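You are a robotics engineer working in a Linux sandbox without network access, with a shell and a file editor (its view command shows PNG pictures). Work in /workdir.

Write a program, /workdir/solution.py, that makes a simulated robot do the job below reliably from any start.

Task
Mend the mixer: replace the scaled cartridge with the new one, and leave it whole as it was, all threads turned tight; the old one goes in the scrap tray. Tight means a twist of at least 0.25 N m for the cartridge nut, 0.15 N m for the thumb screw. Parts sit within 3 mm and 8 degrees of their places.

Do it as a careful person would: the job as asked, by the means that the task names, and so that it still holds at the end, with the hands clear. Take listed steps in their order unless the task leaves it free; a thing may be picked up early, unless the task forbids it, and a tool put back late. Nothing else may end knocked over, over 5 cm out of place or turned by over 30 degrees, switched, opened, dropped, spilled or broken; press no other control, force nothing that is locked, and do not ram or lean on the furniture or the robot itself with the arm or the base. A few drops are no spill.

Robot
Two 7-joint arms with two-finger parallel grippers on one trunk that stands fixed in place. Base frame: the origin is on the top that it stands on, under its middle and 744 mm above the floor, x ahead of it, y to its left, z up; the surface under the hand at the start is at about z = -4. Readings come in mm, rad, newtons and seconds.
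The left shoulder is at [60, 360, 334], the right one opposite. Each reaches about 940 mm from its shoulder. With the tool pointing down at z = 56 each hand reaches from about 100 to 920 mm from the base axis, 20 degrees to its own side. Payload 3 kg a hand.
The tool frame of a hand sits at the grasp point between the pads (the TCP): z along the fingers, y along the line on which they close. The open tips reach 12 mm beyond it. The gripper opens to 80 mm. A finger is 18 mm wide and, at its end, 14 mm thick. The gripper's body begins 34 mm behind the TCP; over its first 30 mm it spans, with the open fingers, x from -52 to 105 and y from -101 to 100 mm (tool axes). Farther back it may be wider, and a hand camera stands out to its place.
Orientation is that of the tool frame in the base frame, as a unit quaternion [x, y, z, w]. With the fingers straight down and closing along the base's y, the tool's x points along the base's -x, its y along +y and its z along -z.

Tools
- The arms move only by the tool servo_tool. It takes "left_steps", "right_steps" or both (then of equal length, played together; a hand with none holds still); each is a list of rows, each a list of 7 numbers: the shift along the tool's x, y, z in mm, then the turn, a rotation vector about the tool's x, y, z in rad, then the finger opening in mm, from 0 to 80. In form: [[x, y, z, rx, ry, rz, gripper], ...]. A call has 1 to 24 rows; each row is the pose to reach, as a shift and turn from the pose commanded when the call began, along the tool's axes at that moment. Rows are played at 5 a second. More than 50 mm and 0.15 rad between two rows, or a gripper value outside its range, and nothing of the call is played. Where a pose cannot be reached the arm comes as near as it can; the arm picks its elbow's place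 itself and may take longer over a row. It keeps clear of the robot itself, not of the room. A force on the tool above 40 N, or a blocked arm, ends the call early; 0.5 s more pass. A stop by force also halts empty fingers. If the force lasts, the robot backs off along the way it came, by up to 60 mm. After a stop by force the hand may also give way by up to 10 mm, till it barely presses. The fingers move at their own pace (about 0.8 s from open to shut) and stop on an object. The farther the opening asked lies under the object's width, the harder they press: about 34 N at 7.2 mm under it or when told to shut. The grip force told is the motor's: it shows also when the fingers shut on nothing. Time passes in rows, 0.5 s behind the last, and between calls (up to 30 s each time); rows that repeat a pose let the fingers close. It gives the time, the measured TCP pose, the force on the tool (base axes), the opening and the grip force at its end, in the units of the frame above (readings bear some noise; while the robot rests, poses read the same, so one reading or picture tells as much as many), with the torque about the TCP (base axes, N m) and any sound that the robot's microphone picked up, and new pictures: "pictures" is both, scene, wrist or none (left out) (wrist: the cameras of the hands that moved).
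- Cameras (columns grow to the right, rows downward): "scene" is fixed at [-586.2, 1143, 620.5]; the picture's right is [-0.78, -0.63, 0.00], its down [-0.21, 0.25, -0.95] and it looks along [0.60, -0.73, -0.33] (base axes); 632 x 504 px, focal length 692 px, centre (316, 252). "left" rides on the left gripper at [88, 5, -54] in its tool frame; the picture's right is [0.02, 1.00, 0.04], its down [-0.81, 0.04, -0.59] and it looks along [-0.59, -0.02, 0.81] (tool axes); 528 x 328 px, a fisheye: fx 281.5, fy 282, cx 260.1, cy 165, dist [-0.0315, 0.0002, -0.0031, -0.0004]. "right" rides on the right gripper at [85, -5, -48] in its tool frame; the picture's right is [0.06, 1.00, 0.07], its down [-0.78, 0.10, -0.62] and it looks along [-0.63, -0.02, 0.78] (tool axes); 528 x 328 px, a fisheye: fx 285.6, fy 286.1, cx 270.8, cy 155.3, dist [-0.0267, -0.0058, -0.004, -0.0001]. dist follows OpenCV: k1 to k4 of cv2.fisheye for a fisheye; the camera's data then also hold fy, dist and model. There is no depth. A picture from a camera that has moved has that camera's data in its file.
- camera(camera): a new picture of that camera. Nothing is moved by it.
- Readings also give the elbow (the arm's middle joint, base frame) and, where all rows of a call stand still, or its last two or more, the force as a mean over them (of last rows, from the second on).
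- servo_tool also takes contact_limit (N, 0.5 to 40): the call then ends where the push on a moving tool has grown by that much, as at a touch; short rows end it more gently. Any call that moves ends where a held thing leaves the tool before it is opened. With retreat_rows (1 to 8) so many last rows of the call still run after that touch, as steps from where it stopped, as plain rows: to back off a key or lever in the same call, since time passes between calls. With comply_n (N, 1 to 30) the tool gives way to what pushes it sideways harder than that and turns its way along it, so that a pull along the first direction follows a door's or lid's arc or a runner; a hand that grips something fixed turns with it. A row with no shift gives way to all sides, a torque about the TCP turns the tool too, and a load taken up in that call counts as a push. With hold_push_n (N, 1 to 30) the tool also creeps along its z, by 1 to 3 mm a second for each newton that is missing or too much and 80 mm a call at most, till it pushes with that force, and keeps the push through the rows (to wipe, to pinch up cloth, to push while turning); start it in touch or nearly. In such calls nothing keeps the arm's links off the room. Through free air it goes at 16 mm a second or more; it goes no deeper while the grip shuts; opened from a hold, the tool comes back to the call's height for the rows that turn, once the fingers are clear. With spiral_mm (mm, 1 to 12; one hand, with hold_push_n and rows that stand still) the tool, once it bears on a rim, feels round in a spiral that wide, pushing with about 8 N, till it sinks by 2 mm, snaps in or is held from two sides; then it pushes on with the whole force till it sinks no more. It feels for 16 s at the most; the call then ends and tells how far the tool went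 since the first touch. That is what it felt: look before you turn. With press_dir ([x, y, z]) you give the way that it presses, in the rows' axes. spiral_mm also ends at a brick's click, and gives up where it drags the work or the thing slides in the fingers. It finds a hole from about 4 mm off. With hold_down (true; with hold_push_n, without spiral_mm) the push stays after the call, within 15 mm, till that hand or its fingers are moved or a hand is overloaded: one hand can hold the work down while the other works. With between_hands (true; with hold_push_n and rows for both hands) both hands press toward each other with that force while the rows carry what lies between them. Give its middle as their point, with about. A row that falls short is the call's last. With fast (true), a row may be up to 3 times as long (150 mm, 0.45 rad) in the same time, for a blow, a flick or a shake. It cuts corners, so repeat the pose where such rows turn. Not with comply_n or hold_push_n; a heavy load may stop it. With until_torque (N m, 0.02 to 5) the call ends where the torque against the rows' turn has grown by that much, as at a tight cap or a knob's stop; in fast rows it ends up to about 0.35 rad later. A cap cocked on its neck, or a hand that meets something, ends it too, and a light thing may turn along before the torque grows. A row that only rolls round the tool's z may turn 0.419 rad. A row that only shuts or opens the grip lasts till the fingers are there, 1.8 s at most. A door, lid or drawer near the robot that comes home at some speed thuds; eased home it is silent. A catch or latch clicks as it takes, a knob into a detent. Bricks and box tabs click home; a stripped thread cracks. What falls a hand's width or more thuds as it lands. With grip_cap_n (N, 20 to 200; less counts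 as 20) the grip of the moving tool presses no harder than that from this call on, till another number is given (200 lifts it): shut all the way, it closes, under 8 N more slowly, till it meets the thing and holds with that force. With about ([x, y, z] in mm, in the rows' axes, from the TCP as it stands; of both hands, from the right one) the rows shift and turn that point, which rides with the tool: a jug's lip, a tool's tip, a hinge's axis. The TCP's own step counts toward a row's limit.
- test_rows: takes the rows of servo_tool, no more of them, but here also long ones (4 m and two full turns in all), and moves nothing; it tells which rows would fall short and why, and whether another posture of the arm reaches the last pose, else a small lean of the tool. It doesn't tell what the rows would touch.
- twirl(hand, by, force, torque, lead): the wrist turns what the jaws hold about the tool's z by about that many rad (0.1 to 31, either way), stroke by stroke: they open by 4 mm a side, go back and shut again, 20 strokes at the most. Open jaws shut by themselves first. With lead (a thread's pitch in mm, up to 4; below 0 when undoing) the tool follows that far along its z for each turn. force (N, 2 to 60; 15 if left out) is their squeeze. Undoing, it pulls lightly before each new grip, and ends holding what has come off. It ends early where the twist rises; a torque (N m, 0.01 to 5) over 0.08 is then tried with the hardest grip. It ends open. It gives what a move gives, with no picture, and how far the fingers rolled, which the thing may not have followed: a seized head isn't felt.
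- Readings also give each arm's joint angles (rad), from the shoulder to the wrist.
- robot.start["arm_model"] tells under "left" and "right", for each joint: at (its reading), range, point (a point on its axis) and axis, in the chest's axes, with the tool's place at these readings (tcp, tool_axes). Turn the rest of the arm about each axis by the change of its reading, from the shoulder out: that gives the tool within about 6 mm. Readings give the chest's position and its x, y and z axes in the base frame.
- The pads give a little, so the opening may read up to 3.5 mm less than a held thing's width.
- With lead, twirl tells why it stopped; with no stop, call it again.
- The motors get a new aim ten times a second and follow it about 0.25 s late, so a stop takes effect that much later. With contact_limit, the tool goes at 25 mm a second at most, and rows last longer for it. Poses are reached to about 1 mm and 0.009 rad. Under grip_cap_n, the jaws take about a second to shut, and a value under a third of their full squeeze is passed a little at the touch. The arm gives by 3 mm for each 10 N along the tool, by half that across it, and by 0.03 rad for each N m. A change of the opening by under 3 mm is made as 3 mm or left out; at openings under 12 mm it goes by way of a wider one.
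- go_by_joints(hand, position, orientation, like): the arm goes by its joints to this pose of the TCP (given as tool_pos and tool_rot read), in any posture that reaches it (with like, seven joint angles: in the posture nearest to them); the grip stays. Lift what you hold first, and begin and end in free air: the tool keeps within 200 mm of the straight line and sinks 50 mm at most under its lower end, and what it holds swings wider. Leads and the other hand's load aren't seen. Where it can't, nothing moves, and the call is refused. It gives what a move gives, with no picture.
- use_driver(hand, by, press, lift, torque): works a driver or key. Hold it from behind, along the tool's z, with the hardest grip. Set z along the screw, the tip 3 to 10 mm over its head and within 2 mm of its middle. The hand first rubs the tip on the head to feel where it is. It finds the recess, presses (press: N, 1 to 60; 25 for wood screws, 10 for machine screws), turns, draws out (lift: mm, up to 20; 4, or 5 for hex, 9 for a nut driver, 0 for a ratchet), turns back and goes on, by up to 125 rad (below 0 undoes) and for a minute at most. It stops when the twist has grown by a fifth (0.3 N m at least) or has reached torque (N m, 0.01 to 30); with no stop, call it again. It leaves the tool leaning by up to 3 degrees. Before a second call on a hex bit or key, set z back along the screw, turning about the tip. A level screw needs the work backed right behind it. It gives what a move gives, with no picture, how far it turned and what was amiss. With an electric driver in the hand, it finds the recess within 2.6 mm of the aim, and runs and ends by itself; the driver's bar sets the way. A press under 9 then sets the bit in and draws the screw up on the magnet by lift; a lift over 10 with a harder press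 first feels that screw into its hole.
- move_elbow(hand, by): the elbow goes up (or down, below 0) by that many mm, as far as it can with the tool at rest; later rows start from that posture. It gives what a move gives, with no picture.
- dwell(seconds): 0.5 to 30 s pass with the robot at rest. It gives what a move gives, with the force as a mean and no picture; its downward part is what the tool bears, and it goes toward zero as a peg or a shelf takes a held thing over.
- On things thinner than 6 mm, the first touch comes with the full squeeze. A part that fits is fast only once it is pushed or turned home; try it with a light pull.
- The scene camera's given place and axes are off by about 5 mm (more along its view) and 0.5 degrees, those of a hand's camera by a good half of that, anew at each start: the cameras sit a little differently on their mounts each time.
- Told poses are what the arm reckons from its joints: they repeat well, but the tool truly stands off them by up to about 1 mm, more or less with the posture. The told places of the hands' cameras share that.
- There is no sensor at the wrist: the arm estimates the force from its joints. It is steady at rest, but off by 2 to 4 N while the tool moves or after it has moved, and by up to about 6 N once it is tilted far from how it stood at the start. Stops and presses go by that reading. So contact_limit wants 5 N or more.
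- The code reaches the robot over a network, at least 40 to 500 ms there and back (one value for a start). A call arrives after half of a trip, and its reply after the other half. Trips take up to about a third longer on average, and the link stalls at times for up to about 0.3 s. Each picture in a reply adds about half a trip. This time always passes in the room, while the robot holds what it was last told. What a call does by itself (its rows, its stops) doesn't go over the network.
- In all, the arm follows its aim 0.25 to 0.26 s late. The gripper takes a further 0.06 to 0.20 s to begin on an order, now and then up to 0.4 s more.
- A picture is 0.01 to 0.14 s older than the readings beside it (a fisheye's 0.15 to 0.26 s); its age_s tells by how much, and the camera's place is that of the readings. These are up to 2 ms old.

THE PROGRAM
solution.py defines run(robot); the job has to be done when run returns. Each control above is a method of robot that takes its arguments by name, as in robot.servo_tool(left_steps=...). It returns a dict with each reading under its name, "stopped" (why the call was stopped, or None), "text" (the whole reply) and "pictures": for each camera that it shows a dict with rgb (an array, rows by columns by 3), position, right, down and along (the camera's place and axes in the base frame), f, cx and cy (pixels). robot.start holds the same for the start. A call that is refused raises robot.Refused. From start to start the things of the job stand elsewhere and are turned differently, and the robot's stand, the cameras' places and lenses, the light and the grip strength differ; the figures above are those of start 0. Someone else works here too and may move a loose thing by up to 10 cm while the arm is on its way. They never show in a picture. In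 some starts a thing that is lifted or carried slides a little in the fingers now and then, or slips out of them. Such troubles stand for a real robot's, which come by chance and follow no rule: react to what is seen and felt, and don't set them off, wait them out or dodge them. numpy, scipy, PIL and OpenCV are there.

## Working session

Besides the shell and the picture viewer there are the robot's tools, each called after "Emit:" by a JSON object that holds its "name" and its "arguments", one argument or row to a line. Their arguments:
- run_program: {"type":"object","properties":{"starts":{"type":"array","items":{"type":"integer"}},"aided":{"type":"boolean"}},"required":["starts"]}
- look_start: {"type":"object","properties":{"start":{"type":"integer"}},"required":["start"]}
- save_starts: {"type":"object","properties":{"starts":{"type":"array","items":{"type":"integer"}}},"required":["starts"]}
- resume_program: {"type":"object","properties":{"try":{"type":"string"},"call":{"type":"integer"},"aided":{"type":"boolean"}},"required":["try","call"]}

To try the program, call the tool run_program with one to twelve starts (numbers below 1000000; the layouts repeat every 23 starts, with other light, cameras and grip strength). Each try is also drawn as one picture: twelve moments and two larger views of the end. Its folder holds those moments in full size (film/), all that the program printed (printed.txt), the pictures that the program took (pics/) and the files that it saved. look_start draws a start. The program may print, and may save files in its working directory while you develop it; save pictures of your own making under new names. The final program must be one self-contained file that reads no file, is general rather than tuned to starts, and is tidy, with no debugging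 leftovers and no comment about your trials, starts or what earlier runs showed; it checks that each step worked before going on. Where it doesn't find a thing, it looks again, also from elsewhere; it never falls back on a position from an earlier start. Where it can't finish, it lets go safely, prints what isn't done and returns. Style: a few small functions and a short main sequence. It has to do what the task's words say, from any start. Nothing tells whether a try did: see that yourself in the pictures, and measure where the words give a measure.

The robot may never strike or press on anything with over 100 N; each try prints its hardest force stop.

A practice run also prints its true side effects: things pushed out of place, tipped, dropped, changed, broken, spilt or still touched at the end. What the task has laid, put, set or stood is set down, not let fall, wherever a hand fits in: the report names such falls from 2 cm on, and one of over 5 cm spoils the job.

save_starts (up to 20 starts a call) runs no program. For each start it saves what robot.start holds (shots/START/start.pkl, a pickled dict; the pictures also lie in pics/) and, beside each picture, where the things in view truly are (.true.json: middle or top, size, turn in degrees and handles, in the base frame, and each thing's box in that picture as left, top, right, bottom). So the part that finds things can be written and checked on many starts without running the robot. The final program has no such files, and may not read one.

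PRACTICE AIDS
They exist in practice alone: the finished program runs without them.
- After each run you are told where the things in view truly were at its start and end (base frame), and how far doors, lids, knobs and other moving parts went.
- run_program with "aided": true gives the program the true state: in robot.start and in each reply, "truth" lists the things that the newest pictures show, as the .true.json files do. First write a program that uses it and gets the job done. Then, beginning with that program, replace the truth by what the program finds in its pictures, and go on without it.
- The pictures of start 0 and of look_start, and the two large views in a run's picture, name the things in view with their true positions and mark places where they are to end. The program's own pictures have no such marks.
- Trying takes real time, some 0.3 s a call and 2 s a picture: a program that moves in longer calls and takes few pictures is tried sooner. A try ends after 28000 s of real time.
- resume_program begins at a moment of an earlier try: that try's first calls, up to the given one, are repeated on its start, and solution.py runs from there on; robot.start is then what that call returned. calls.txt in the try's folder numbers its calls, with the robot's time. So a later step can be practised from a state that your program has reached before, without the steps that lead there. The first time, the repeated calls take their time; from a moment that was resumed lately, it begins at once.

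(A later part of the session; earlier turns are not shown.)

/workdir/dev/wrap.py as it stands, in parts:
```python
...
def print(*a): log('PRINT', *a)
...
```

Emit:
{"name": "run_program", "arguments": {
  "starts": [500,501,502,503,504,505,506,507,508,509,510,511]
}}

```text
start 500: the program ran to its end; ended at 1042 s after 544 calls; force stops 0; side effects: none; picture: runs/089_start500/film.png
truly, at the start (base frame, mm): new cartridge middle [96.0, 170.0, 32.0], turned -23.0 degrees; mixer handle middle [155.0, 62.0, 128.0], turned -101.0 degrees; tap shroud middle [186.0, 57.0, 106.0], turned -101.0 degrees; thumb screw middle [186.0, 57.0, 138.0], turned 66.0 degrees; scrap top [173.0, -145.0, -5.0], turned -103.0 degrees; leaflet middle [507.0, 351.0, 129.0], turned -102.0 degrees; screw rest middle [282.0, 376.0, 15.0], turned -174.0 degrees
truly, at the end (base frame, mm): mixer handle middle [155.0, 63.0, 129.0], turned -101.0 degrees; tap shroud middle [186.0, 57.0, 106.0], turned -100.0 degrees; thumb screw middle [186.0, 57.0, 137.0], turned 40.0 degrees; scaled cartridge middle [171.0, -144.0, 36.0], turned -20.0 degrees; scrap top [173.0, -145.0, -5.0], turned -103.0 degrees; scrap tray middle [173.0, -145.0, 6.0], turned -103.0 degrees

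start 501: the program ran to its end; ended at 914 s after 568 calls; force stops 0; side effects: none; picture: runs/089_start501/film.png
truly, at the start (base frame, mm): new cartridge middle [287.0, 307.0, 32.0], turned 17.0 degrees; mixer handle middle [136.0, 147.0, 131.0], turned -100.0 degrees; tap shroud middle [168.0, 141.0, 108.0], turned -100.0 degrees; thumb screw middle [168.0, 141.0, 140.0], turned 60.0 degrees; scrap top [162.0, -74.0, -6.0], turned -85.0 degrees; leaflet middle [517.0, 324.0, 127.0], turned -94.0 degrees; screw rest middle [246.0, 452.0, 0.0], turned -149.0 degrees
truly, at the end (base frame, mm): new cartridge middle [168.0, 142.0, 94.0], turned -100.0 degrees; mixer handle middle [136.0, 147.0, 131.0], turned -100.0 degrees; tap shroud middle [168.0, 141.0, 108.0], turned -99.0 degrees; thumb screw middle [168.0, 141.0, 140.0], turned 55.0 degrees; scaled cartridge middle [161.0, -77.0, 36.0], turned -8.0 degrees; scrap top [162.0, -74.0, -6.0], turned -85.0 degrees; scrap tray middle [162.0, -74.0, 5.0], turned -85.0 degrees

start 502: the program ran to its end; ended at 893 s after 637 calls; force stops 0; side effects: none; picture: runs/089_start502/film.png
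truly, at the start (base frame, mm): new cartridge middle [200.0, 229.0, 36.0], turned -17.0 degrees; mixer handle middle [142.0, 129.0, 132.0], turned -104.0 degrees; tap shroud middle [172.0, 121.0, 110.0], turned -104.0 degrees; thumb screw middle [172.0, 121.0, 142.0], turned 155.0 degrees; leaflet middle [546.0, 356.0, 135.0], turned -115.0 degrees; screw rest middle [237.0, 449.0, 5.0], turned -126.0 degrees
truly, at the end (base frame, mm): new cartridge middle [173.0, 121.0, 96.0], turned -105.0 degrees; mixer handle middle [141.0, 129.0, 133.0], turned -105.0 degrees; tap shroud middle [172.0, 121.0, 110.0], turned -104.0 degrees; thumb screw middle [172.0, 121.0, 141.0], turned -59.0 degrees; scaled cartridge middle [150.0, -114.0, 40.0], turned -24.0 degrees; scrap tray middle [148.0, -117.0, 11.0], turned -96.0 degrees
refit limiter ring: the fingers did not find the part

start 503: the program ran to its end; ended at 1185 s after 678 calls; force stops 0; side effects: none; picture: runs/089_start503/film.png
truly, at the start (base frame, mm): new cartridge middle [244.0, 287.0, 40.0], turned -7.0 degrees; mixer handle middle [113.0, 187.0, 139.0], turned -86.0 degrees; tap shroud middle [146.0, 190.0, 117.0], turned -86.0 degrees; thumb screw middle [146.0, 190.0, 149.0], turned -167.0 degrees; scrap top [190.0, -47.0, 2.0], turned -95.0 degrees; leaflet middle [334.0, 594.0, 123.0], turned -88.0 degrees
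truly, at the end (base frame, mm): new cartridge middle [146.0, 190.0, 102.0], turned -87.0 degrees; mixer handle middle [113.0, 188.0, 140.0], turned -87.0 degrees; tap shroud middle [146.0, 190.0, 117.0], turned -86.0 degrees; thumb screw middle [146.0, 190.0, 149.0], turned 113.0 degrees; scaled cartridge middle [188.0, -46.0, 44.0], turned 7.0 degrees; scrap top [190.0, -46.0, 2.0], turned -95.0 degrees; scrap tray middle [190.0, -46.0, 13.0], turned -95.0 degrees

start 504: the program ran to its end; ended at 831 s after 537 calls; force stops 0; side effects: none; picture: runs/089_start504/film.png
truly, at the start (base frame, mm): new cartridge middle [194.0, 188.0, 34.0], turned 58.0 degrees; mixer handle middle [100.0, 149.0, 130.0], turned -86.0 degrees; tap shroud middle [131.0, 151.0, 108.0], turned -86.0 degrees; thumb screw middle [131.0, 151.0, 138.0], turned -86.0 degrees; scrap top [174.0, -83.0, -2.0], turned -83.0 degrees; leaflet middle [320.0, 477.0, 127.0], turned -89.0 degrees; scrap tray middle [174.0, -83.0, 9.0], turned -83.0 degrees; screw rest middle [164.0, 462.0, 3.0], turned -43.0 degrees
truly, at the end (base frame, mm): new cartridge middle [132.0, 151.0, 94.0], turned 94.0 degrees; mixer handle middle [100.0, 150.0, 130.0], turned -88.0 degrees; tap shroud middle [131.0, 151.0, 108.0], turned -86.0 degrees; thumb screw middle [131.0, 151.0, 138.0], turned 65.0 degrees; scaled cartridge middle [174.0, -85.0, 38.0], turned -5.0 degrees; scrap top [174.0, -83.0, -2.0], turned -83.0 degrees; scrap tray middle [174.0, -83.0, 9.0], turned -83.0 degrees

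start 505: the program ran to its end; ended at 1146 s after 876 calls; force stops 0; side effects: none; picture: runs/089_start505/film.png
truly, at the start (base frame, mm): new cartridge middle [269.0, 258.0, 42.0], turned 175.0 degrees; mixer handle middle [143.0, 209.0, 146.0], turned -98.0 degrees; tap shroud middle [177.0, 204.0, 122.0], turned -98.0 degrees; thumb screw middle [177.0, 204.0, 155.0], turned -98.0 degrees; scrap top [165.0, -36.0, 3.0], turned -100.0 degrees; leaflet middle [430.0, 586.0, 122.0], turned -85.0 degrees; screw rest middle [177.0, 508.0, 9.0], turned -58.0 degrees
truly, at the end (base frame, mm): new cartridge middle [177.0, 204.0, 107.0], turned 82.0 degrees; mixer handle middle [143.0, 209.0, 146.0], turned -98.0 degrees; tap shroud middle [177.0, 204.0, 122.0], turned -99.0 degrees; thumb screw middle [177.0, 204.0, 155.0], turned 5.0 degrees; scaled cartridge middle [163.0, -39.0, 46.0], turned 4.0 degrees; scrap top [165.0, -36.0, 3.0], turned -100.0 degrees; scrap tray middle [165.0, -36.0, 13.0], turned -100.0 degrees
refit new cartridge: the held thing left the tool
refit limiter ring: the fingers did not find the part

start 506: the program ran to its end; ended at 1569 s after 3138 calls; force stops 1, the hardest at 59 N; side effects: none; picture: runs/089_start506/film.png
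truly, at the start (base frame, mm): new cartridge middle [28.0, 95.0, 38.0], turned 131.0 degrees; mixer handle middle [108.0, 166.0, 138.0], turned -93.0 degrees; tap shroud middle [140.0, 164.0, 115.0], turned -93.0 degrees; thumb screw middle [140.0, 164.0, 147.0], turned -93.0 degrees; scrap top [162.0, -64.0, 0.0], turned -108.0 degrees; leaflet middle [363.0, 435.0, 120.0], turned -81.0 degrees
truly, at the end (base frame, mm): new cartridge middle [141.0, 165.0, 100.0], turned -92.0 degrees; mixer handle middle [185.0, 300.0, 12.0], turned -120.0 degrees; tap shroud middle [140.0, 164.0, 115.0], turned -93.0 degrees; thumb screw middle [123.0, 299.0, 9.0], turned 7.0 degrees; scaled cartridge middle [161.0, -65.0, 42.0], turned -2.0 degrees; scrap top [162.0, -64.0, 0.0], turned -108.0 degrees; scrap tray middle [162.0, -64.0, 12.0], turned -108.0 degrees
refit handle: the fingers did not find the part
recover handle: the fingers did not find the part
refit handle: it is not in its place
refit handle: no way to reach it
refit handle: no way to reach it
refit handle: no way to reach it
Not done: refit handle, tighten thumb screw, scrap scaled cartridge

start 507: the program ran to its end; ended at 1035 s after 666 calls; force stops 0; side effects: none; picture: runs/089_start507/film.png
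truly, at the start (base frame, mm): new cartridge middle [163.0, 251.0, 35.0], turned 145.0 degrees; mixer handle middle [133.0, 119.0, 131.0], turned -97.0 degrees; tap shroud middle [164.0, 116.0, 110.0], turned -97.0 degrees; thumb screw middle [164.0, 116.0, 141.0], turned -140.0 degrees; scrap top [177.0, -104.0, -2.0], turned -95.0 degrees; leaflet middle [494.0, 370.0, 118.0], turned -109.0 degrees; screw rest middle [204.0, 420.0, 4.0], turned -144.0 degrees
truly, at the end (base frame, mm): new cartridge middle [164.0, 116.0, 96.0], turned -97.0 degrees; mixer handle middle [132.0, 120.0, 132.0], turned -97.0 degrees; tap shroud middle [164.0, 116.0, 110.0], turned -99.0 degrees; thumb screw middle [164.0, 116.0, 141.0], turned 22.0 degrees; scaled cartridge middle [181.0, -106.0, 39.0], turned -16.0 degrees; scrap top [177.0, -104.0, -2.0], turned -95.0 degrees; scrap tray middle [177.0, -104.0, 9.0], turned -95.0 degrees

start 508: the program ran to its end; ended at 957 s after 552 calls; force stops 0; side effects: none; picture: runs/089_start508/film.png
truly, at the start (base frame, mm): new cartridge middle [187.0, 243.0, 43.0], turned 87.0 degrees; mixer handle middle [141.0, 93.0, 150.0], turned -101.0 degrees; tap shroud middle [175.0, 87.0, 126.0], turned -101.0 degrees; thumb screw middle [175.0, 87.0, 160.0], turned 125.0 degrees; scrap top [166.0, -134.0, 2.0], turned -117.0 degrees; leaflet middle [423.0, 371.0, 121.0], turned -102.0 degrees
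truly, at the end (base frame, mm): new cartridge middle [176.0, 87.0, 110.0], turned 79.0 degrees; mixer handle middle [141.0, 94.0, 150.0], turned -101.0 degrees; tap shroud middle [175.0, 87.0, 126.0], turned -100.0 degrees; thumb screw middle [175.0, 87.0, 160.0], turned 64.0 degrees; scaled cartridge middle [165.0, -136.0, 47.0], turned -9.0 degrees; scrap top [166.0, -134.0, 2.0], turned -117.0 degrees; scrap tray middle [166.0, -134.0, 13.0], turned -117.0 degrees

start 509: the program ran to its end; ended at 963 s after 529 calls; force stops 0; side effects: none; picture: runs/089_start509/film.png
truly, at the start (base frame, mm): new cartridge middle [217.0, 41.0, 41.0], turned -27.0 degrees; mixer handle middle [118.0, 141.0, 148.0], turned -104.0 degrees; tap shroud middle [153.0, 133.0, 124.0], turned -104.0 degrees; thumb screw middle [153.0, 133.0, 160.0], turned -32.0 degrees; leaflet middle [424.0, 368.0, 119.0], turned -112.0 degrees
truly, at the end (base frame, mm): new cartridge middle [153.0, 133.0, 108.0], turned -104.0 degrees; mixer handle middle [118.0, 142.0, 149.0], turned -104.0 degrees; tap shroud middle [153.0, 133.0, 124.0], turned -103.0 degrees; thumb screw middle [153.0, 133.0, 159.0], turned -98.0 degrees; scaled cartridge middle [133.0, -74.0, 45.0], turned -23.0 degrees; scrap tray middle [133.0, -75.0, 10.0], turned -102.0 degrees

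start 510: the program ran to its end; ended at 980 s after 1072 calls; force stops 0; side effects: none; picture: runs/089_start510/film.png
truly, at the start (base frame, mm): new cartridge middle [210.0, 326.0, 35.0], turned -53.0 degrees; mixer handle middle [115.0, 209.0, 139.0], turned -85.0 degrees; tap shroud middle [149.0, 212.0, 116.0], turned -85.0 degrees; thumb screw middle [149.0, 212.0, 150.0], turned 82.0 degrees; scrap top [188.0, 10.0, -5.0], turned -92.0 degrees; leaflet middle [433.0, 516.0, 123.0], turned -78.0 degrees
truly, at the end (base frame, mm): new cartridge middle [149.0, 213.0, 100.0], turned 95.0 degrees; mixer handle middle [114.0, 209.0, 140.0], turned -85.0 degrees; tap shroud middle [149.0, 212.0, 116.0], turned -84.0 degrees; thumb screw middle [149.0, 212.0, 149.0], turned 86.0 degrees; scaled cartridge middle [189.0, 8.0, 39.0], turned -85.0 degrees; scrap tray middle [188.0, 10.0, 7.0], turned -92.0 degrees

start 511: the program ran to its end; ended at 909 s after 587 calls; force stops 0; side effects: none; picture: runs/089_start511/film.png
truly, at the start (base frame, mm): new cartridge middle [361.0, 203.0, 42.0], turned 14.0 degrees; mixer handle middle [107.0, 164.0, 149.0], turned -91.0 degrees; tap shroud middle [142.0, 164.0, 124.0], turned -91.0 degrees; thumb screw middle [142.0, 164.0, 159.0], turned 67.0 degrees; scrap top [136.0, -66.0, 1.0], turned -86.0 degrees; leaflet middle [387.0, 529.0, 128.0], turned -93.0 degrees
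truly, at the end (base frame, mm): new cartridge middle [143.0, 164.0, 109.0], turned -91.0 degrees; mixer handle middle [107.0, 165.0, 149.0], turned -91.0 degrees; tap shroud middle [142.0, 164.0, 124.0], turned -91.0 degrees; thumb screw middle [142.0, 164.0, 159.0], turned 3.0 degrees; scaled cartridge middle [136.0, -70.0, 46.0], turned 1.0 degrees; scrap top [136.0, -66.0, 1.0], turned -86.0 degrees; scrap tray middle [136.0, -66.0, 12.0], turned -86.0 degrees
```

```bash
cd /workdir/runs/089_start506; ls; ls pics | wc -l; ls pics | tail -30; cat printed.txt; wc -l calls.txt; grep -v test_rows calls.txt | cut -c1-170 | tail -120
```

```text
calls.txt
film
film.png
pics
printed.txt
solution.py
52
2402_right.json
2402_right.png
288_right.json
288_right.png
321_right.json
321_right.png
326_right.json
326_right.png
337_right.json
337_right.png
415_right.json
415_right.png
446_right.json
446_right.png
547_right.json
547_right.png
573_right.json
573_right.png
601_right.json
601_right.png
662_right.json
662_right.png
669_right.json
669_right.png
678_right.json
678_right.png
682_right.json
682_right.png
721_right.json
721_right.png
refit handle: the fingers did not find the part
recover handle: the fingers did not find the part
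refit handle: it is not in its place
refit handle: no way to reach it
refit handle: no way to reach it
refit handle: no way to reach it
Not done: refit handle, tighten thumb screw, scrap scaled cartridge
3138 calls.txt
526 785.3 s servo_tool
527 787.6 s servo_tool
528 790.1 s servo_tool
529 792.0 s servo_tool
531 796.0 s servo_tool
532 801.8 s servo_tool
533 803.5 s servo_tool
534 804.8 s servo_tool
536 807.0 s servo_tool
537 808.4 s servo_tool
538 812.8 s servo_tool
539 815.5 s servo_tool
540 816.4 s servo_tool
542 818.3 s servo_tool
543 819.6 s servo_tool
544 820.7 s servo_tool
545 822.8 s servo_tool
546 824.6 s servo_tool
547 824.8 s camera
549 826.6 s servo_tool
551 829.0 s servo_tool
552 830.1 s servo_tool
553 832.9 s servo_tool
554 835.4 s servo_tool
555 837.2 s servo_tool
557 841.0 s servo_tool
558 843.5 s servo_tool
559 845.1 s servo_tool
560 847.2 s servo_tool
561 848.7 s servo_tool
563 851.6 s servo_tool
564 853.2 s servo_tool
565 855.6 s servo_tool
566 857.0 s servo_tool
567 857.9 s servo_tool
568 859.2 s servo_tool
570 863.2 s servo_tool
571 865.1 s servo_tool
572 867.6 s servo_tool
573 869.1 s servo_tool
574 871.0 s servo_tool
576 874.0 s servo_tool
577 877.1 s servo_tool
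578 878.5 s servo_tool
579 880.9 s servo_tool
580 882.3 s servo_tool
581 883.2 s servo_tool
582 884.7 s servo_tool
584 888.6 s servo_tool
585 890.7 s servo_tool
586 893.2 s servo_tool
587 894.7 s servo_tool
589 897.6 s servo_tool
590 900.7 s servo_tool
591 902.0 s servo_tool
592 906.8 s servo_tool
593 907.7 s servo_tool
594 909.2 s servo_tool
596 911.2 s servo_tool
597 912.5 s servo_tool
598 917.3 s servo_tool
599 918.2 s servo_tool
601 920.3 s servo_tool
602 921.7 s servo_tool
603 922.8 s servo_tool
604 924.0 s servo_tool
605 925.7 s servo_tool
606 925.9 s camera
608 928.4 s servo_tool
609 929.7 s servo_tool
610 931.0 s servo_tool
611 932.4 s servo_tool
612 933.5 s servo_tool
613 933.7 s camera
615 936.4 s servo_tool
616 937.8 s servo_tool
617 939.1 s servo_tool
618 940.5 s servo_tool
619 941.7 s move_elbow
620 943.0 s servo_tool
621 944.1 s servo_tool
622 944.4 s camera
624 947.7 s servo_tool
625 948.8 s servo_tool
626 949.0 s camera
660 959.0 s servo_tool
661 960.5 s servo_tool
662 962.2 s servo_tool
663 963.3 s servo_tool
664 963.5 s camera
675 967.7 s servo_tool
1074 1058.8 s servo_tool
1075 1062.9 s go_by_joints
1474 1153.9 s servo_tool
1512 1164.9 s servo_tool
1513 1166.6 s servo_tool
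1514 1168.1 s servo_tool
1515 1169.6 s servo_tool
1516 1171.0 s servo_tool
1517 1172.5 s servo_tool
1518 1173.8 s servo_tool
1519 1174.0 s camera
1530 1177.9 s servo_tool
1909 1265.6 s servo_tool
1910 1269.9 s go_by_joints
2289 1356.9 s servo_tool
2331 1369.0 s servo_tool
2332 1370.7 s servo_tool
2333 1372.3 s servo_tool
2334 1373.7 s servo_tool
2335 1375.0 s servo_tool
2336 1376.5 s servo_tool
2337 1377.6 s servo_tool
2338 1377.9 s camera
2349 1382.0 s servo_tool
2742 1471.6 s servo_tool
2743 1475.9 s go_by_joints
3136 1567.2 s servo_tool
3137 1568.3 s servo_tool
3138 1569.3 s servo_tool
```

View /workdir/runs/089_start506/film.png

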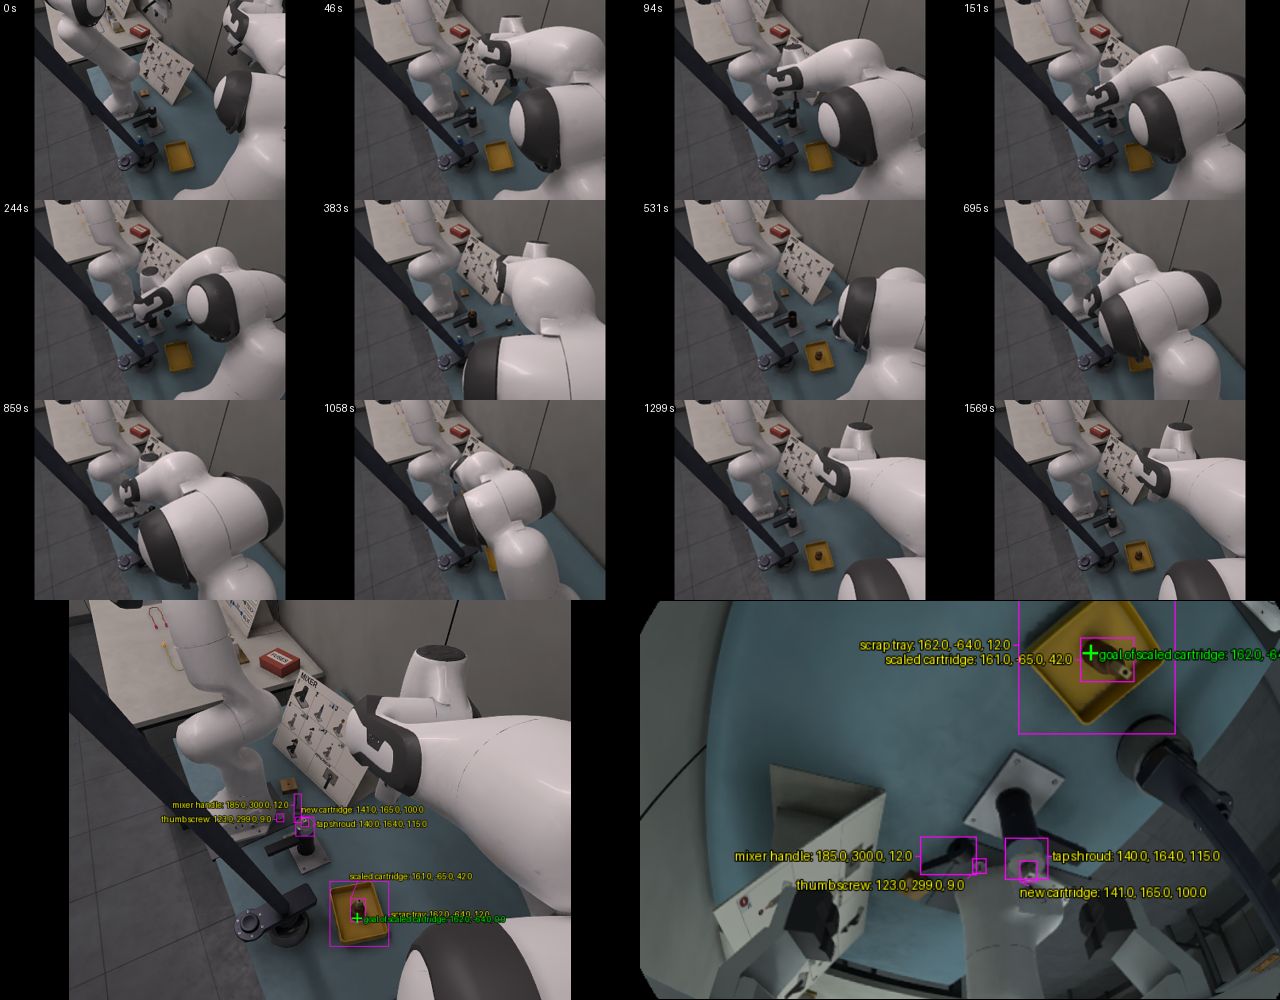

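```bash
cd /workdir; cat dev/wrap.py; cat dev/main.py dev/wrap.py > solution.py && echo "def tell(*a): pass" >> solution.py
```

```text
# ---------------- development wrapper ----------------
import pickle, traceback, base64, zlib
LOG = open('log.txt', 'w'); ST = dict(depth=0, clock=0, n=0, truth={}, tests=0, tag='', calls=0, k=0, texts=[])
RESUME = None; INJECT = None; VERBOSE = False; LAST = 99
def log(*a): _print('%5.0f' % ST['clock'], ' ' * ST['depth'], *a, file=LOG, flush=True)
_print = print
def print(*a): log('PRINT', *a)
def fmt(v):
    if isinstance(v, Part): return v.name
    if isinstance(v, dict): return '{}'
    if isinstance(v, (float, np.floating)): return '%.2f' % v
    if isinstance(v, np.ndarray) and v.ndim == 1 and len(v) < 8: return '[' + ' '.join('%.1f' % x if abs(x) > 7 else '%.2f' % x for x in v) + ']'
    if isinstance(v, (list, tuple, np.ndarray)): return '(' + ', '.join(fmt(x) for x in v) + ')' if len(v) < 6 and not (len(v) > 1 and isinstance(v[0], list)) else '<%d>' % len(v)
    return str(v)[:60]
class Spy:
    def __init__(s, r): s.r, s.start, s.Refused = r, r.start, r.Refused
    def __getattr__(s, name):
        def call(**k):
            fake = INJECT(k) if INJECT and name == 'servo_tool' else None
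            ST['calls'] += 1
            r = getattr(s.r, name)(**k)
            if fake:
                ST['calls'] += 1; r = dict(s.r.servo_tool(right_steps=[[0] * 7] * 2)); r['stopped'] = 'INJECTED: the held thing left the tool'
                ST['calls'] += 1; s.r.servo_tool(right_steps=[[0] * 7])
            ST['clock'] = r.get('clock', ST['clock'])
            if name == 'test_rows':
                ST['tests'] += 1; ST['last_test'] = r['text']
                if VERBOSE: log('test', len(k['right_steps']), fmt(ST['trial']), r['text'][:200].replace('right hand would fall short:', ''))
                return r
            extra = [l[:150] for l in r['text'].split('\n') if not l.startswith(('left', 'right', 'chest', 'clock', 'head ', 'stops so', 'hardest', 'stopped', 'picture')) and l.strip()]
            if r['stopped'] and 'asked' not in r['stopped']: log('STOP', r['stopped'][:120])
            if extra and name != 'camera': log('NOTE', extra)
            if 'right_elbow' in r and (r['right_elbow'][1] < ST.get('ey', -400) - 5 or (abs(r['right_joint angles'][2]) > ST.get('q3', 1.2) + 0.1)):
                ST['ey'] = min(r['right_elbow'][1], ST.get('ey', -400)); ST['q3'] = max(ST.get('q3', 1.2), abs(r['right_joint angles'][2])); log('ELBOW', r['right_elbow'], r['right_joint angles'])
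            if name == 'move_elbow': log('RAISE', ST.get('el'), '->', r['right_elbow'], r['right_joint angles'][:3])
            ST['el'] = r.get('right_elbow')
            if 'right_wrist_torque' in r: ST['tz'] = (ST.get('tz', (0, 0))[1], r['right_wrist_torque'][2])
            if name == 'camera' and 'hand' in ST:
                pic = dict(r['pictures']['right']); pic['truth'] = r.get('truth'); ST['n'] += 1
                ST['truth'] = {t['name']: t for t in pic['truth'] or []}; ST.setdefault('all', {}).update(ST['truth'])
                pic.update(tool_p=ST['hand'].pos, tool_R=ST['hand'].axes, mount_error=ST['job'].bench.mount_error.copy())
                pickle.dump(pic, open('p%03d_%s.pkl' % (ST['n'], ST['tag']), 'wb'))
            return r
        return call
def true(part, key='truth'):
    return next((t for n, t in ST.get(key, {}).items() if part.name in n), None)
def tell(job, part, what):
    if not ST['aided']: return
    tag, ST['tag'] = ST['tag'], what; job.hand.robot.camera(camera='right'); t = true(part); h = job.hand; ST['tag'] = tag
    if t: log('TRUE', what, part.name, t['centre'], 'yaw', t['yaw'], 'tilt', t['tilt'], t['foot_top_z'], 'rel', fmt(h.axes.T @ (t['centre'] - h.pos)), fmt(h.pose), 'p%d' % ST['n'])
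def dump(job, name):
    d = {k: v for k, v in job.bench.__dict__.items() if k not in ('hand', 'shifts', 'turned')}
    d['places'] = {p.name: v for p, v in d['places'].items()}
    if 'pictures' in d: d['pictures'] = [{k: v for k, v in p.items() if k != 'log'} for p in d['pictures']]; d.pop('floor')
    j = {k: ({p.name for p in v} if isinstance(v, set) else v) for k, v in job.__dict__.items() if k not in ('hand', 'bench', 'turned')}
    pickle.dump(dict(bench=d, job=j, travel=job.hand.travel, calls=ST['calls'], k=ST['k'], n=ST['n']), open(name, 'wb'))
def restore(job, s):
    b = job.bench; b.__dict__.update(s['bench']); job.hand.travel = s['travel']
    P = {p.name: p for p in (SCREW, HANDLE, SHROUD, RING, NUT, OLD, NEW)}
    job.__dict__.update({k: ({P[n] for n in v} if isinstance(v, set) else v) for k, v in s['job'].items()})
    b.places = {P[n]: v for n, v in b.places.items()}
    for p in b.pictures: p['log'] = np.log(cv2.GaussianBlur(np.float32(p["rgb"]), (0, 0), 0.8) + 8)
    b.floor = Map(b.pictures[0], HUB, -4.0, 500, 4)
def spy(owner, name, after=None, quiet=False, before=None):
    f = owner.get(name) if isinstance(owner, dict) else getattr(owner, name, None)
    if f is None: return
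    def g(*a, **k):
        args = ', '.join(fmt(x) for x in a if not isinstance(x, (Hand, Bench, Job)))
        if before: before(*a)
        if not quiet: log(name, args)
        ST['depth'] += 1; n = ST['tests']
        try: out = f(*a, **k)
        except Trouble as e:
            if not getattr(e, 'told', 0): log('TROUBLE in', name, str(e)[:80], fmt(ST['hand'].pose), 'open', ST['hand'].read('opening'), 'call', ST['calls'], ST.get('last_test', '')[28:130] if 'no way' in str(e) else ''); e.told = 1
            raise
        finally: ST['depth'] -= 1
        if out is not None and (name != 'approach' or ST['tests'] - n > 1): log(name if quiet else ' ', '->', fmt(out), 'tests %d' % (ST['tests'] - n) if name == 'approach' else 'p%d' % ST['n'] if 'match' in name else '')
        if after: after(out, *a)
        return out
    g.__name__ = name
    if isinstance(owner, dict): owner[name] = g
    else: setattr(owner, name, g)
def after_find(out, bench, part, *a):
    t = true(SCREW if part is HANDLE else part)
    if t: log('  TRUE', t['centre'], 'yaw', (true(part) or t)['yaw'], 'tilt', t['tilt'], 'err', fmt(out[0] - t['centre'][:2]) if out else None)
def before_search(bench, part, *a): ST['all'] = {}; ST['tag'] = 'search'; dump(ST['job'], 'search%03d_%s.st' % (ST['n'], part.name.replace(' ', '-')))
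def after_search(out, bench, part, *a):
    ST['tag'] = 'again'; log('  FELL found', fmt(bench.places[part]))
    for p in [part] + [SCREW] * (part is HANDLE):
        t = true(p, 'all')
        log('  TRUE FELL', p.name, *([t['centre'], 'yaw', t['yaw'], 'tilt', t['tilt'], t['foot_top_z']] if t else ['unseen']))
def after_measure(out, job, *a):
    b = job.bench; log('MEASURED', fmt(b.axis), 'table %.1f scale %.3f lever %.1f' % (b.table, b.scale, np.degrees(b.lever) - 270), 'mount', fmt(b.mount_error), 'tray', fmt(b.tray))
def after_release(out, job, *a):
    if ST.get('step') == 'tighten': log('twist %.2f yaw %.2f z %.1f grip %.0f' % (ST['tz'][0] - ST['tz'][1], job.hand.pose[3], job.hand.pos[2], ST.get('ff', 0)))
def after_shut(out, job, *a): ST['ff'] = job.hand.read('finger_force')
_attempt = Job.attempt
def attempt(job, step, part):
    ST['k'] += 1
    if RESUME and ST['k'] < RESUME['k'] or ST['k'] > LAST: return True
    if RESUME and ST['k'] == RESUME['k']: restore(job, RESUME)
    ST.update(step=step.__name__, part=part, tag=part.name.split()[0 if 'cartridge' == part.name.split()[-1] else -1])
    dump(job, 'step%02d.st' % ST['k']); log('STEP', ST['k'], step.__name__, part.name, 'call', ST['calls'])
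    ok = _attempt(job, step, part); tell(job, part, 'done')
    return ok
Job.attempt = attempt
spy(Job, 'measure', after_measure, quiet=True); spy(Job, 'fetch', quiet=True); spy(Job, 'feel', quiet=True); spy(Job, 'touch', quiet=True)
spy(Hand, 'unwind')
for n in ('recover', 'stand_up', 'tip_over', 'relocate'): spy(Job, n)
for n in ('unscrew', 'take_off', 'scrap', 'refit', 'tighten', 'straddle'): spy(Job, n, quiet=True)
spy(Job, 'grip', lambda out, job, *a: tell(job, ST['part'], 'held'), quiet=True)
spy(Job, 'set_down', lambda out, job, part, *a: ST['step'] != 'take_off' and tell(job, part, 'set'), quiet=True)
spy(Job, 'release', after_release, quiet=True); spy(Job, 'shut_on', after_shut, quiet=True)
spy(Bench, 'find', after_find); spy(Bench, 'find_tray', quiet=True); spy(Bench, 'search', after_search, before=before_search); spy(Hand, 'lower', quiet=True); spy(Hand, 'approach', quiet=True)
spy(Bench, 'find_lying', quiet=True)
for n in ('bar_angle',): spy(globals(), n, quiet=True)
_init, _run, _reach, _park = Job.__init__, run, Hand.reachable, park_left_arm
def init(self, robot): _init(self, robot); ST['hand'], ST['job'] = self.hand, self
def reach(self, poses): ST['trial'] = poses[-1]; return _reach(self, poses)
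Job.__init__, Hand.reachable = init, reach
def park_left_arm(robot):
    if not RESUME: _park(robot)
def run(robot):
    ST['aided'] = 'truth' in robot.start or bool(RESUME)
    if RESUME: ST['calls'] = RESUME['calls']
    try: _run(Spy(robot)); log('END')
    except Exception as e: log('CRASH', traceback.format_exc())
    _print('\n' * 1500)
```

Emit:
{"name": "run_program", "arguments": {
  "starts": [506,502,505,510],
  "aided": true
}}

```text
start 506: the program ran to its end; ended at 1265 s after 1890 calls; force stops 0; side effects: none; picture: runs/090_start506/film.png
truly, at the start (base frame, mm): new cartridge middle [28.0, 95.0, 38.0], turned 131.0 degrees; mixer handle middle [108.0, 166.0, 138.0], turned -93.0 degrees; tap shroud middle [140.0, 164.0, 115.0], turned -93.0 degrees; thumb screw middle [140.0, 164.0, 147.0], turned -93.0 degrees; scrap top [162.0, -64.0, 0.0], turned -108.0 degrees; leaflet middle [363.0, 435.0, 120.0], turned -81.0 degrees
truly, at the end (base frame, mm): mixer handle middle [107.0, 166.0, 138.0], turned -93.0 degrees; tap shroud middle [140.0, 164.0, 115.0], turned -93.0 degrees; thumb screw middle [140.0, 164.0, 147.0], turned 39.0 degrees; scaled cartridge middle [162.0, -64.0, 42.0], turned -1.0 degrees; scrap top [162.0, -64.0, 0.0], turned -108.0 degrees; scrap tray middle [162.0, -64.0, 12.0], turned -108.0 degrees

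start 502: the program ran to its end; ended at 796 s after 551 calls; force stops 0; side effects: none; picture: runs/090_start502/film.png
truly, at the start (base frame, mm): new cartridge middle [200.0, 229.0, 36.0], turned -17.0 degrees; mixer handle middle [142.0, 129.0, 132.0], turned -104.0 degrees; tap shroud middle [172.0, 121.0, 110.0], turned -104.0 degrees; thumb screw middle [172.0, 121.0, 142.0], turned 155.0 degrees; leaflet middle [546.0, 356.0, 135.0], turned -115.0 degrees; screw rest middle [237.0, 449.0, 5.0], turned -126.0 degrees
truly, at the end (base frame, mm): new cartridge middle [173.0, 121.0, 96.0], turned -105.0 degrees; mixer handle middle [141.0, 129.0, 133.0], turned -105.0 degrees; tap shroud middle [172.0, 121.0, 110.0], turned -104.0 degrees; thumb screw middle [172.0, 121.0, 141.0], turned -79.0 degrees; scaled cartridge middle [146.0, -120.0, 40.0], turned -13.0 degrees; scrap tray middle [148.0, -117.0, 11.0], turned -96.0 degrees

start 505: the program ran to its end; ended at 824 s after 550 calls; force stops 0; side effects: none; picture: runs/090_start505/film.png
truly, at the start (base frame, mm): new cartridge middle [269.0, 258.0, 42.0], turned 175.0 degrees; mixer handle middle [143.0, 209.0, 146.0], turned -98.0 degrees; tap shroud middle [177.0, 204.0, 122.0], turned -98.0 degrees; thumb screw middle [177.0, 204.0, 155.0], turned -98.0 degrees; scrap top [165.0, -36.0, 3.0], turned -100.0 degrees; leaflet middle [430.0, 586.0, 122.0], turned -85.0 degrees; screw rest middle [177.0, 508.0, 9.0], turned -58.0 degrees
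truly, at the end (base frame, mm): new cartridge middle [177.0, 205.0, 107.0], turned 82.0 degrees; mixer handle middle [143.0, 209.0, 146.0], turned -98.0 degrees; tap shroud middle [177.0, 204.0, 122.0], turned -99.0 degrees; thumb screw middle [177.0, 204.0, 155.0], turned 3.0 degrees; scaled cartridge middle [164.0, -40.0, 46.0], turned 4.0 degrees; scrap top [165.0, -36.0, 3.0], turned -100.0 degrees; scrap tray middle [165.0, -36.0, 13.0], turned -100.0 degrees

start 510: the program ran to its end; ended at 968 s after 1066 calls; force stops 0; side effects: none; picture: runs/090_start510/film.png
truly, at the start (base frame, mm): new cartridge middle [210.0, 326.0, 35.0], turned -53.0 degrees; mixer handle middle [115.0, 209.0, 139.0], turned -85.0 degrees; tap shroud middle [149.0, 212.0, 116.0], turned -85.0 degrees; thumb screw middle [149.0, 212.0, 150.0], turned 82.0 degrees; scrap top [188.0, 10.0, -5.0], turned -92.0 degrees; leaflet middle [433.0, 516.0, 123.0], turned -78.0 degrees
truly, at the end (base frame, mm): new cartridge middle [149.0, 212.0, 100.0], turned 95.0 degrees; mixer handle middle [114.0, 209.0, 140.0], turned -85.0 degrees; tap shroud middle [149.0, 212.0, 116.0], turned -85.0 degrees; thumb screw middle [149.0, 212.0, 149.0], turned 75.0 degrees; scaled cartridge middle [189.0, 11.0, 39.0], turned -85.0 degrees; scrap tray middle [188.0, 10.0, 7.0], turned -92.0 degrees
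```

```bash
cd /workdir; cat > dev/probe.py <<'E'
def run(robot):
    s = robot.start
    print(s['text'][:1200])
    for c in ('right', 'scene'):
        r = robot.camera(camera=c)
        for t in r.get('truth') or []:
            if any(k in t['name'] for k in ('handle', 'screw', 'cartridge', 'ring', 'shroud', 'nut')) and 'rest' not in t['name']:
                print(c, t['name'], t['centre'], 'yaw', t['yaw'], 'tilt', t['tilt'], t['foot_top_z'])
E
cp dev/probe.py solution.py; sed -n 545,606p runs/089_start506/calls.txt | tr '\n' ';' | sed 's/servo_tool/S/g; s/test_rows/T/g'; echo; sed -n '/STEP 9/,/STEP 10/p' runs/090_start506/log.txt | cut -c1-200 | head -70; sed -n '/STEP 14/,/STEP 15/p' runs/090_start506/log.txt | cut -c1-200
```

```text
545 822.8 s S;546 824.6 s S;547 824.8 s camera;548 825.3 s T;549 826.6 s S;550 826.9 s T;551 829.0 s S;552 830.1 s S;553 832.9 s S;554 835.4 s S;555 837.2 s S;556 837.5 s T;557 841.0 s S;558 843.5 s S;559 845.1 s S;560 847.2 s S;561 848.7 s S;562 848.9 s T;563 851.6 s S;564 853.2 s S;565 855.6 s S;566 857.0 s S;567 857.9 s S;568 859.2 s S;569 859.4 s T;570 863.2 s S;571 865.1 s S;572 867.6 s S;573 869.1 s S;574 871.0 s S;575 871.3 s T;576 874.0 s S;577 877.1 s S;578 878.5 s S;579 880.9 s S;580 882.3 s S;581 883.2 s S;582 884.7 s S;583 884.9 s T;584 888.6 s S;585 890.7 s S;586 893.2 s S;587 894.7 s S;588 894.9 s T;589 897.6 s S;590 900.7 s S;591 902.0 s S;592 906.8 s S;593 907.7 s S;594 909.2 s S;595 909.5 s T;596 911.2 s S;597 912.5 s S;598 917.3 s S;599 918.2 s S;600 918.5 s T;601 920.3 s S;602 921.7 s S;603 922.8 s S;604 924.0 s S;605 925.7 s S;606 925.9 s camera;
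  432  STEP 9 refit new cartridge call 279
  432    find new cartridge, [19.5 95.0], 79.59
  438      -> ([27.4 94.8], {}) 
  438      TRUE [28.0, 95.0, 38.0] yaw 131.0 tilt 0 err [-0.62 -0.25]
  438    bar_angle -> 2.30 
  453       unwind 
  601       TROUBLE in approach no way to reach it [300.2 20.2 330.3 2.00 0.00] open 37.8 call 1544  row 12, 13, 14, 15, 16, 17, 18, 19 (row 12: the arm would meet the robot's body; short by 9.0 mm an
  601  PRINT refit new cartridge: no way to reach it
  601  recover new cartridge
  734    find new cartridge, [27.4 94.8], 79.59
  744      -> ([27.1 94.5], {}) 
  744      TRUE [28.0, 95.0, 38.0] yaw 131.0 tilt 0 err [-0.88 -0.50]
  744    bar_angle -> 2.30 
  766       ELBOW [162.0, -270.0, 630.7] [0.068, 0.342, 1.553, 2.381, -0.581, 1.018, -0.325]
  768       RAISE [162.0, -270.0, 630.7] -> [160.9, -270.1, 631.1] [0.07, 0.342, 1.552]
  770       ELBOW [220.0, -282.2, 608.1] [-0.026, 0.546, 1.662, 2.454, -0.857, 0.974, -0.848]
  771       RAISE [220.0, -282.2, 608.1] -> [194.9, -285.1, 621.9] [-0.056, 0.456, 1.679]
  774      approach -> [27.1 94.5 57.2 4.20 0.00] tests 29
  790     lower -> -0.07 
  793    find new cartridge, [356.0 -120.0], 79.59
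  793      unwind 
  794       ELBOW [173.1, -480.9, 615.9] [-1.316, 0.56, 1.888, 2.719, -0.782, 0.789, -0.766]
  806      -> ([356.9 -119.4], {}) 
  806      TRUE [357.0, -119.0, 38.0] yaw 6.0 tilt 0 err [-0.12 -0.38]
  806    bar_angle -> 0.10 
  837   lower -> 0.47 
  848    lower -> 1.53 
  854    lower -> 1.33 
  855   feel -> 1.33 
  855  STEP 10 refit cartridge nut call 1653
 1101  STEP 14 refit handle call 1795
 1101    find handle, [324.0 80.0], 27.59
 1109      -> ([325.0 79.5], {}) 
 1109      TRUE [325.0, 80.0, 15.0] yaw -93.0 tilt 0 err [0.00 -0.50]
 1109    bar_angle -> 3.12 
 1128   lower -> 0.94 
 1140    lower -> 1.88 
 1141   feel -> 1.88 
 1141  STEP 15 tighten thumb screw call 1820
```

Emit:
{"name": "resume_program", "arguments": {
  "try": "089_start506",
  "call": 560,
  "aided": true
}}

```text
start 506: the program ran to its end; ended at 848 s after 2 calls; force stops 1, the hardest at 59 N; side effects: mt lever is still touched; picture: runs/091_start506/film.png
truly, at the start (base frame, mm): new cartridge middle [28.0, 95.0, 38.0], turned 131.0 degrees; mixer handle middle [108.0, 166.0, 138.0], turned -93.0 degrees; tap shroud middle [140.0, 164.0, 115.0], turned -93.0 degrees; thumb screw middle [140.0, 164.0, 147.0], turned -93.0 degrees; scrap top [162.0, -64.0, 0.0], turned -108.0 degrees; leaflet middle [363.0, 435.0, 120.0], turned -81.0 degrees
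truly, at the end (base frame, mm): mixer handle middle [108.0, 166.0, 140.0], turned -92.0 degrees; tap shroud middle [140.0, 164.0, 115.0], turned -93.0 degrees; thumb screw middle [138.0, 167.0, 155.0], turned -142.0 degrees; scaled cartridge middle [161.0, -65.0, 42.0], turned -2.0 degrees; scrap top [162.0, -64.0, 0.0], turned -108.0 degrees; scrap tray middle [162.0, -64.0, 12.0], turned -108.0 degrees; screw rest middle [201.0, 397.0, 6.0], turned -104.0 degrees; leaflet middle [363.0, 435.0, 120.0], turned -81.0 degrees
clock: 847.2
left_tool_pos: [-106.0, 939.5, 577.3]
left_tool_rot: [-0.625, 0.78, -0.001, 0.002]
left_ft_force: [1.3, -2.6, -1.3]
left_wrist_torque: [0.23, 0.19, -0.03]
left_opening: 80.0
left_finger_force: 0.0
left_joint angles: [-1.723, 0.251, -0.166, 1.101, 0.045, 1.791, -0.522]
left_elbow: [23.0, 514.3, 620.0]
right_tool_pos: [141.0, 164.8, 141.2]
right_tool_rot: [0.962, -0.273, 0.001, 0.0]
right_ft_force: [-0.8, 0.1, 0.0]
right_wrist_torque: [-0.11, -0.12, 0.01]
right_opening: 39.5
right_finger_force: 45.2
right_joint angles: [1.904, 0.286, -0.475, 2.286, 0.222, 0.611, -1.326]
right_elbow: [43.0, -196.9, 616.8]
right joints allow a turn about the tool's z of: [3.665, -2.443]
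chest position: [-0.1, 0.0, 334.1]
chest axes: [[1.0, 0.0, 0.0], [0.0, 1.0, 0.0], [0.0, 0.0, 1.0]]
stops so far: 1, the hardest at 59 N
stopped in row 7 (right hand): the force on the tool changed by as much as was asked; the commanded pose now lies on the row's line, as far along as the tool got
right new cartridge [140.0, 165.0, 100.0] yaw -92.0 tilt 0 [58.0, 142.0]
right mixer handle [108.0, 166.0, 140.0] yaw -92.0 tilt 4 [127.0, 154.0]
right tap shroud [140.0, 164.0, 115.0] yaw -93.0 tilt 0 [103.0, 126.0]
right thumb screw [138.0, 167.0, 155.0] yaw -142.0 tilt 3 [142.0, 169.0]
right scaled cartridge [161.0, -65.0, 42.0] yaw -2.0 tilt 0 [0.0, 84.0]
scene mixer handle [108.0, 166.0, 140.0] yaw -92.0 tilt 4 [127.0, 154.0]
scene tap shroud [140.0, 164.0, 115.0] yaw -93.0 tilt 0 [103.0, 126.0]
scene thumb screw [138.0, 167.0, 155.0] yaw -141.0 tilt 4 [142.0, 169.0]
scene scaled cartridge [161.0, -65.0, 42.0] yaw -2.0 tilt 0 [0.0, 84.0]
```

```bash
cd /workdir; cat > dev/probe.py <<'E'
def run(robot):
    s = robot.start
    print(*[l for l in s['text'].split('\n') if not l.startswith(('left', 'chest', 'right_j', 'right j', 'right_e'))], sep='; ')
    for c in ('right',):
        r = robot.camera(camera=c)
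        for t in r.get('truth') or []:
            if any(k in t['name'] for k in ('handle', 'screw', 'new cartridge', 'ring', 'shroud', 'nut')) and 'rest' not in t['name']:
                print(t['name'], t['centre'], 'yaw', t['yaw'], 'tilt', t['tilt'], t['foot_top_z'])
E
cp dev/probe.py solution.py
```

```text
(no output)
```

Emit:
{"name": "resume_program", "arguments": {
  "try": "089_start506",
  "call": 557,
  "aided": true
}}

```text
start 506: the program ran to its end; ended at 841 s after 1 calls; force stops 0; side effects: mt lever is still touched; picture: runs/092_start506/film.png
truly, at the start (base frame, mm): new cartridge middle [28.0, 95.0, 38.0], turned 131.0 degrees; mixer handle middle [108.0, 166.0, 138.0], turned -93.0 degrees; tap shroud middle [140.0, 164.0, 115.0], turned -93.0 degrees; thumb screw middle [140.0, 164.0, 147.0], turned -93.0 degrees; scrap top [162.0, -64.0, 0.0], turned -108.0 degrees; leaflet middle [363.0, 435.0, 120.0], turned -81.0 degrees
truly, at the end (base frame, mm): new cartridge middle [140.0, 165.0, 100.0], turned -93.0 degrees; mixer handle middle [107.0, 167.0, 157.0], turned -95.0 degrees; tap shroud middle [140.0, 164.0, 115.0], turned -93.0 degrees; thumb screw middle [140.0, 164.0, 166.0], turned -115.0 degrees; scaled cartridge middle [161.0, -65.0, 42.0], turned -2.0 degrees; scrap top [162.0, -64.0, 0.0], turned -108.0 degrees; scrap tray middle [162.0, -64.0, 12.0], turned -108.0 degrees; screw rest middle [201.0, 397.0, 6.0], turned -104.0 degrees; leaflet middle [363.0, 435.0, 120.0], turned -81.0 degrees
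clock: 841.0; right_tool_pos: [140.9, 163.9, 161.8]; right_tool_rot: [0.963, -0.271, 0.001, 0.0]; right_ft_force: [-1.1, -0.2, -1.8]; right_wrist_torque: [0.06, -0.21, 0.03]; right_opening: 39.5; right_finger_force: 45.2
new cartridge [140.0, 165.0, 100.0] yaw -93.0 tilt 0 [58.0, 142.0]
mixer handle [107.0, 167.0, 157.0] yaw -95.0 tilt 0 [147.0, 167.0]
tap shroud [140.0, 164.0, 115.0] yaw -93.0 tilt 0 [103.0, 126.0]
thumb screw [140.0, 164.0, 166.0] yaw -115.0 tilt 0 [153.0, 179.0]
```

Emit:
{"name": "resume_program", "arguments": {
  "try": "089_start506",
  "call": 563,
  "aided": true
}}

```text
start 506: the program ran to its end; ended at 852 s after 1 calls; force stops 0; side effects: none; picture: runs/093_start506/film.png
truly, at the start (base frame, mm): new cartridge middle [28.0, 95.0, 38.0], turned 131.0 degrees; mixer handle middle [108.0, 166.0, 138.0], turned -93.0 degrees; tap shroud middle [140.0, 164.0, 115.0], turned -93.0 degrees; thumb screw middle [140.0, 164.0, 147.0], turned -93.0 degrees; scrap top [162.0, -64.0, 0.0], turned -108.0 degrees; leaflet middle [363.0, 435.0, 120.0], turned -81.0 degrees
truly, at the end (base frame, mm): mixer handle middle [108.0, 166.0, 136.0], turned -92.0 degrees; tap shroud middle [140.0, 164.0, 115.0], turned -93.0 degrees; thumb screw middle [135.0, 168.0, 154.0], turned -141.0 degrees; scaled cartridge middle [161.0, -65.0, 42.0], turned -2.0 degrees; scrap tray middle [162.0, -64.0, 12.0], turned -108.0 degrees; screw rest middle [201.0, 397.0, 6.0], turned -104.0 degrees; leaflet middle [363.0, 435.0, 120.0], turned -81.0 degrees
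clock: 851.6; right_tool_pos: [141.7, 163.9, 188.3]; right_tool_rot: [0.842, -0.54, 0.001, -0.002]; right_ft_force: [-0.4, -0.6, 0.8]; right_mean force: [-0.38, -0.63, 0.79]; right_wrist_torque: [0.03, -0.16, -0.03]; right_opening: 55.7; right_finger_force: 0.0; stops so far: 1, the hardest at 59 N
mixer handle [108.0, 166.0, 136.0] yaw -92.0 tilt 4 [123.0, 149.0]
tap shroud [140.0, 164.0, 115.0] yaw -93.0 tilt 0 [103.0, 126.0]
thumb screw [135.0, 168.0, 154.0] yaw -141.0 tilt 4 [141.0, 168.0]
```

Emit:
{"name": "resume_program", "arguments": {
  "try": "089_start506",
  "call": 568,
  "aided": true
}}

```text
start 506: the program ran to its end; ended at 860 s after 1 calls; force stops 0; side effects: none; picture: runs/094_start506/film.png
truly, at the start (base frame, mm): new cartridge middle [28.0, 95.0, 38.0], turned 131.0 degrees; mixer handle middle [108.0, 166.0, 138.0], turned -93.0 degrees; tap shroud middle [140.0, 164.0, 115.0], turned -93.0 degrees; thumb screw middle [140.0, 164.0, 147.0], turned -93.0 degrees; scrap top [162.0, -64.0, 0.0], turned -108.0 degrees; leaflet middle [363.0, 435.0, 120.0], turned -81.0 degrees
truly, at the end (base frame, mm): mixer handle middle [108.0, 166.0, 136.0], turned -92.0 degrees; tap shroud middle [140.0, 164.0, 115.0], turned -93.0 degrees; thumb screw middle [134.0, 169.0, 155.0], turned -141.0 degrees; scaled cartridge middle [161.0, -65.0, 42.0], turned -2.0 degrees; scrap tray middle [162.0, -64.0, 12.0], turned -108.0 degrees; screw rest middle [201.0, 397.0, 6.0], turned -104.0 degrees; leaflet middle [363.0, 435.0, 120.0], turned -81.0 degrees
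clock: 859.2; right_tool_pos: [140.8, 163.6, 187.3]; right_tool_rot: [0.84, -0.543, -0.001, -0.002]; right_ft_force: [0.0, 0.5, -0.1]; right_mean force: [-0.02, 0.44, -0.17]; right_wrist_torque: [-0.01, -0.1, -0.1]; right_opening: 55.7; right_finger_force: 0.0; stops so far: 1, the hardest at 59 N
mixer handle [108.0, 166.0, 136.0] yaw -92.0 tilt 4 [123.0, 149.0]
tap shroud [140.0, 164.0, 115.0] yaw -93.0 tilt 0 [103.0, 126.0]
thumb screw [134.0, 169.0, 155.0] yaw -141.0 tilt 9 [140.0, 170.0]
```

Emit:
{"name": "resume_program", "arguments": {
  "try": "089_start506",
  "call": 573,
  "aided": true
}}

```text
start 506: the program ran to its end; ended at 870 s after 1 calls; force stops 0; side effects: mt lever is still touched; picture: runs/095_start506/film.png
truly, at the start (base frame, mm): new cartridge middle [28.0, 95.0, 38.0], turned 131.0 degrees; mixer handle middle [108.0, 166.0, 138.0], turned -93.0 degrees; tap shroud middle [140.0, 164.0, 115.0], turned -93.0 degrees; thumb screw middle [140.0, 164.0, 147.0], turned -93.0 degrees; scrap top [162.0, -64.0, 0.0], turned -108.0 degrees; leaflet middle [363.0, 435.0, 120.0], turned -81.0 degrees
truly, at the end (base frame, mm): mixer handle middle [108.0, 166.0, 138.0], turned -92.0 degrees; tap shroud middle [140.0, 164.0, 115.0], turned -93.0 degrees; thumb screw middle [135.0, 169.0, 155.0], turned -142.0 degrees; scaled cartridge middle [161.0, -65.0, 42.0], turned -2.0 degrees; scrap top [162.0, -64.0, 0.0], turned -108.0 degrees; scrap tray middle [162.0, -64.0, 12.0], turned -108.0 degrees; screw rest middle [201.0, 397.0, 6.0], turned -104.0 degrees; leaflet middle [363.0, 435.0, 120.0], turned -81.0 degrees
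clock: 869.1; right_tool_pos: [112.5, 165.9, 145.4]; right_tool_rot: [0.02, 0.995, -0.001, 0.097]; right_ft_force: [-19.9, 0.2, -0.2]; right_mean force: [-13.5, 0.34, -0.43]; right_wrist_torque: [-0.11, 0.2, 0.02]; right_opening: 18.8; right_finger_force: 44.9; stops so far: 1, the hardest at 59 N
mixer handle [108.0, 166.0, 138.0] yaw -92.0 tilt 0 [128.0, 148.0]
tap shroud [140.0, 164.0, 115.0] yaw -93.0 tilt 0 [103.0, 126.0]
thumb screw [135.0, 169.0, 155.0] yaw -142.0 tilt 3 [142.0, 168.0]
```

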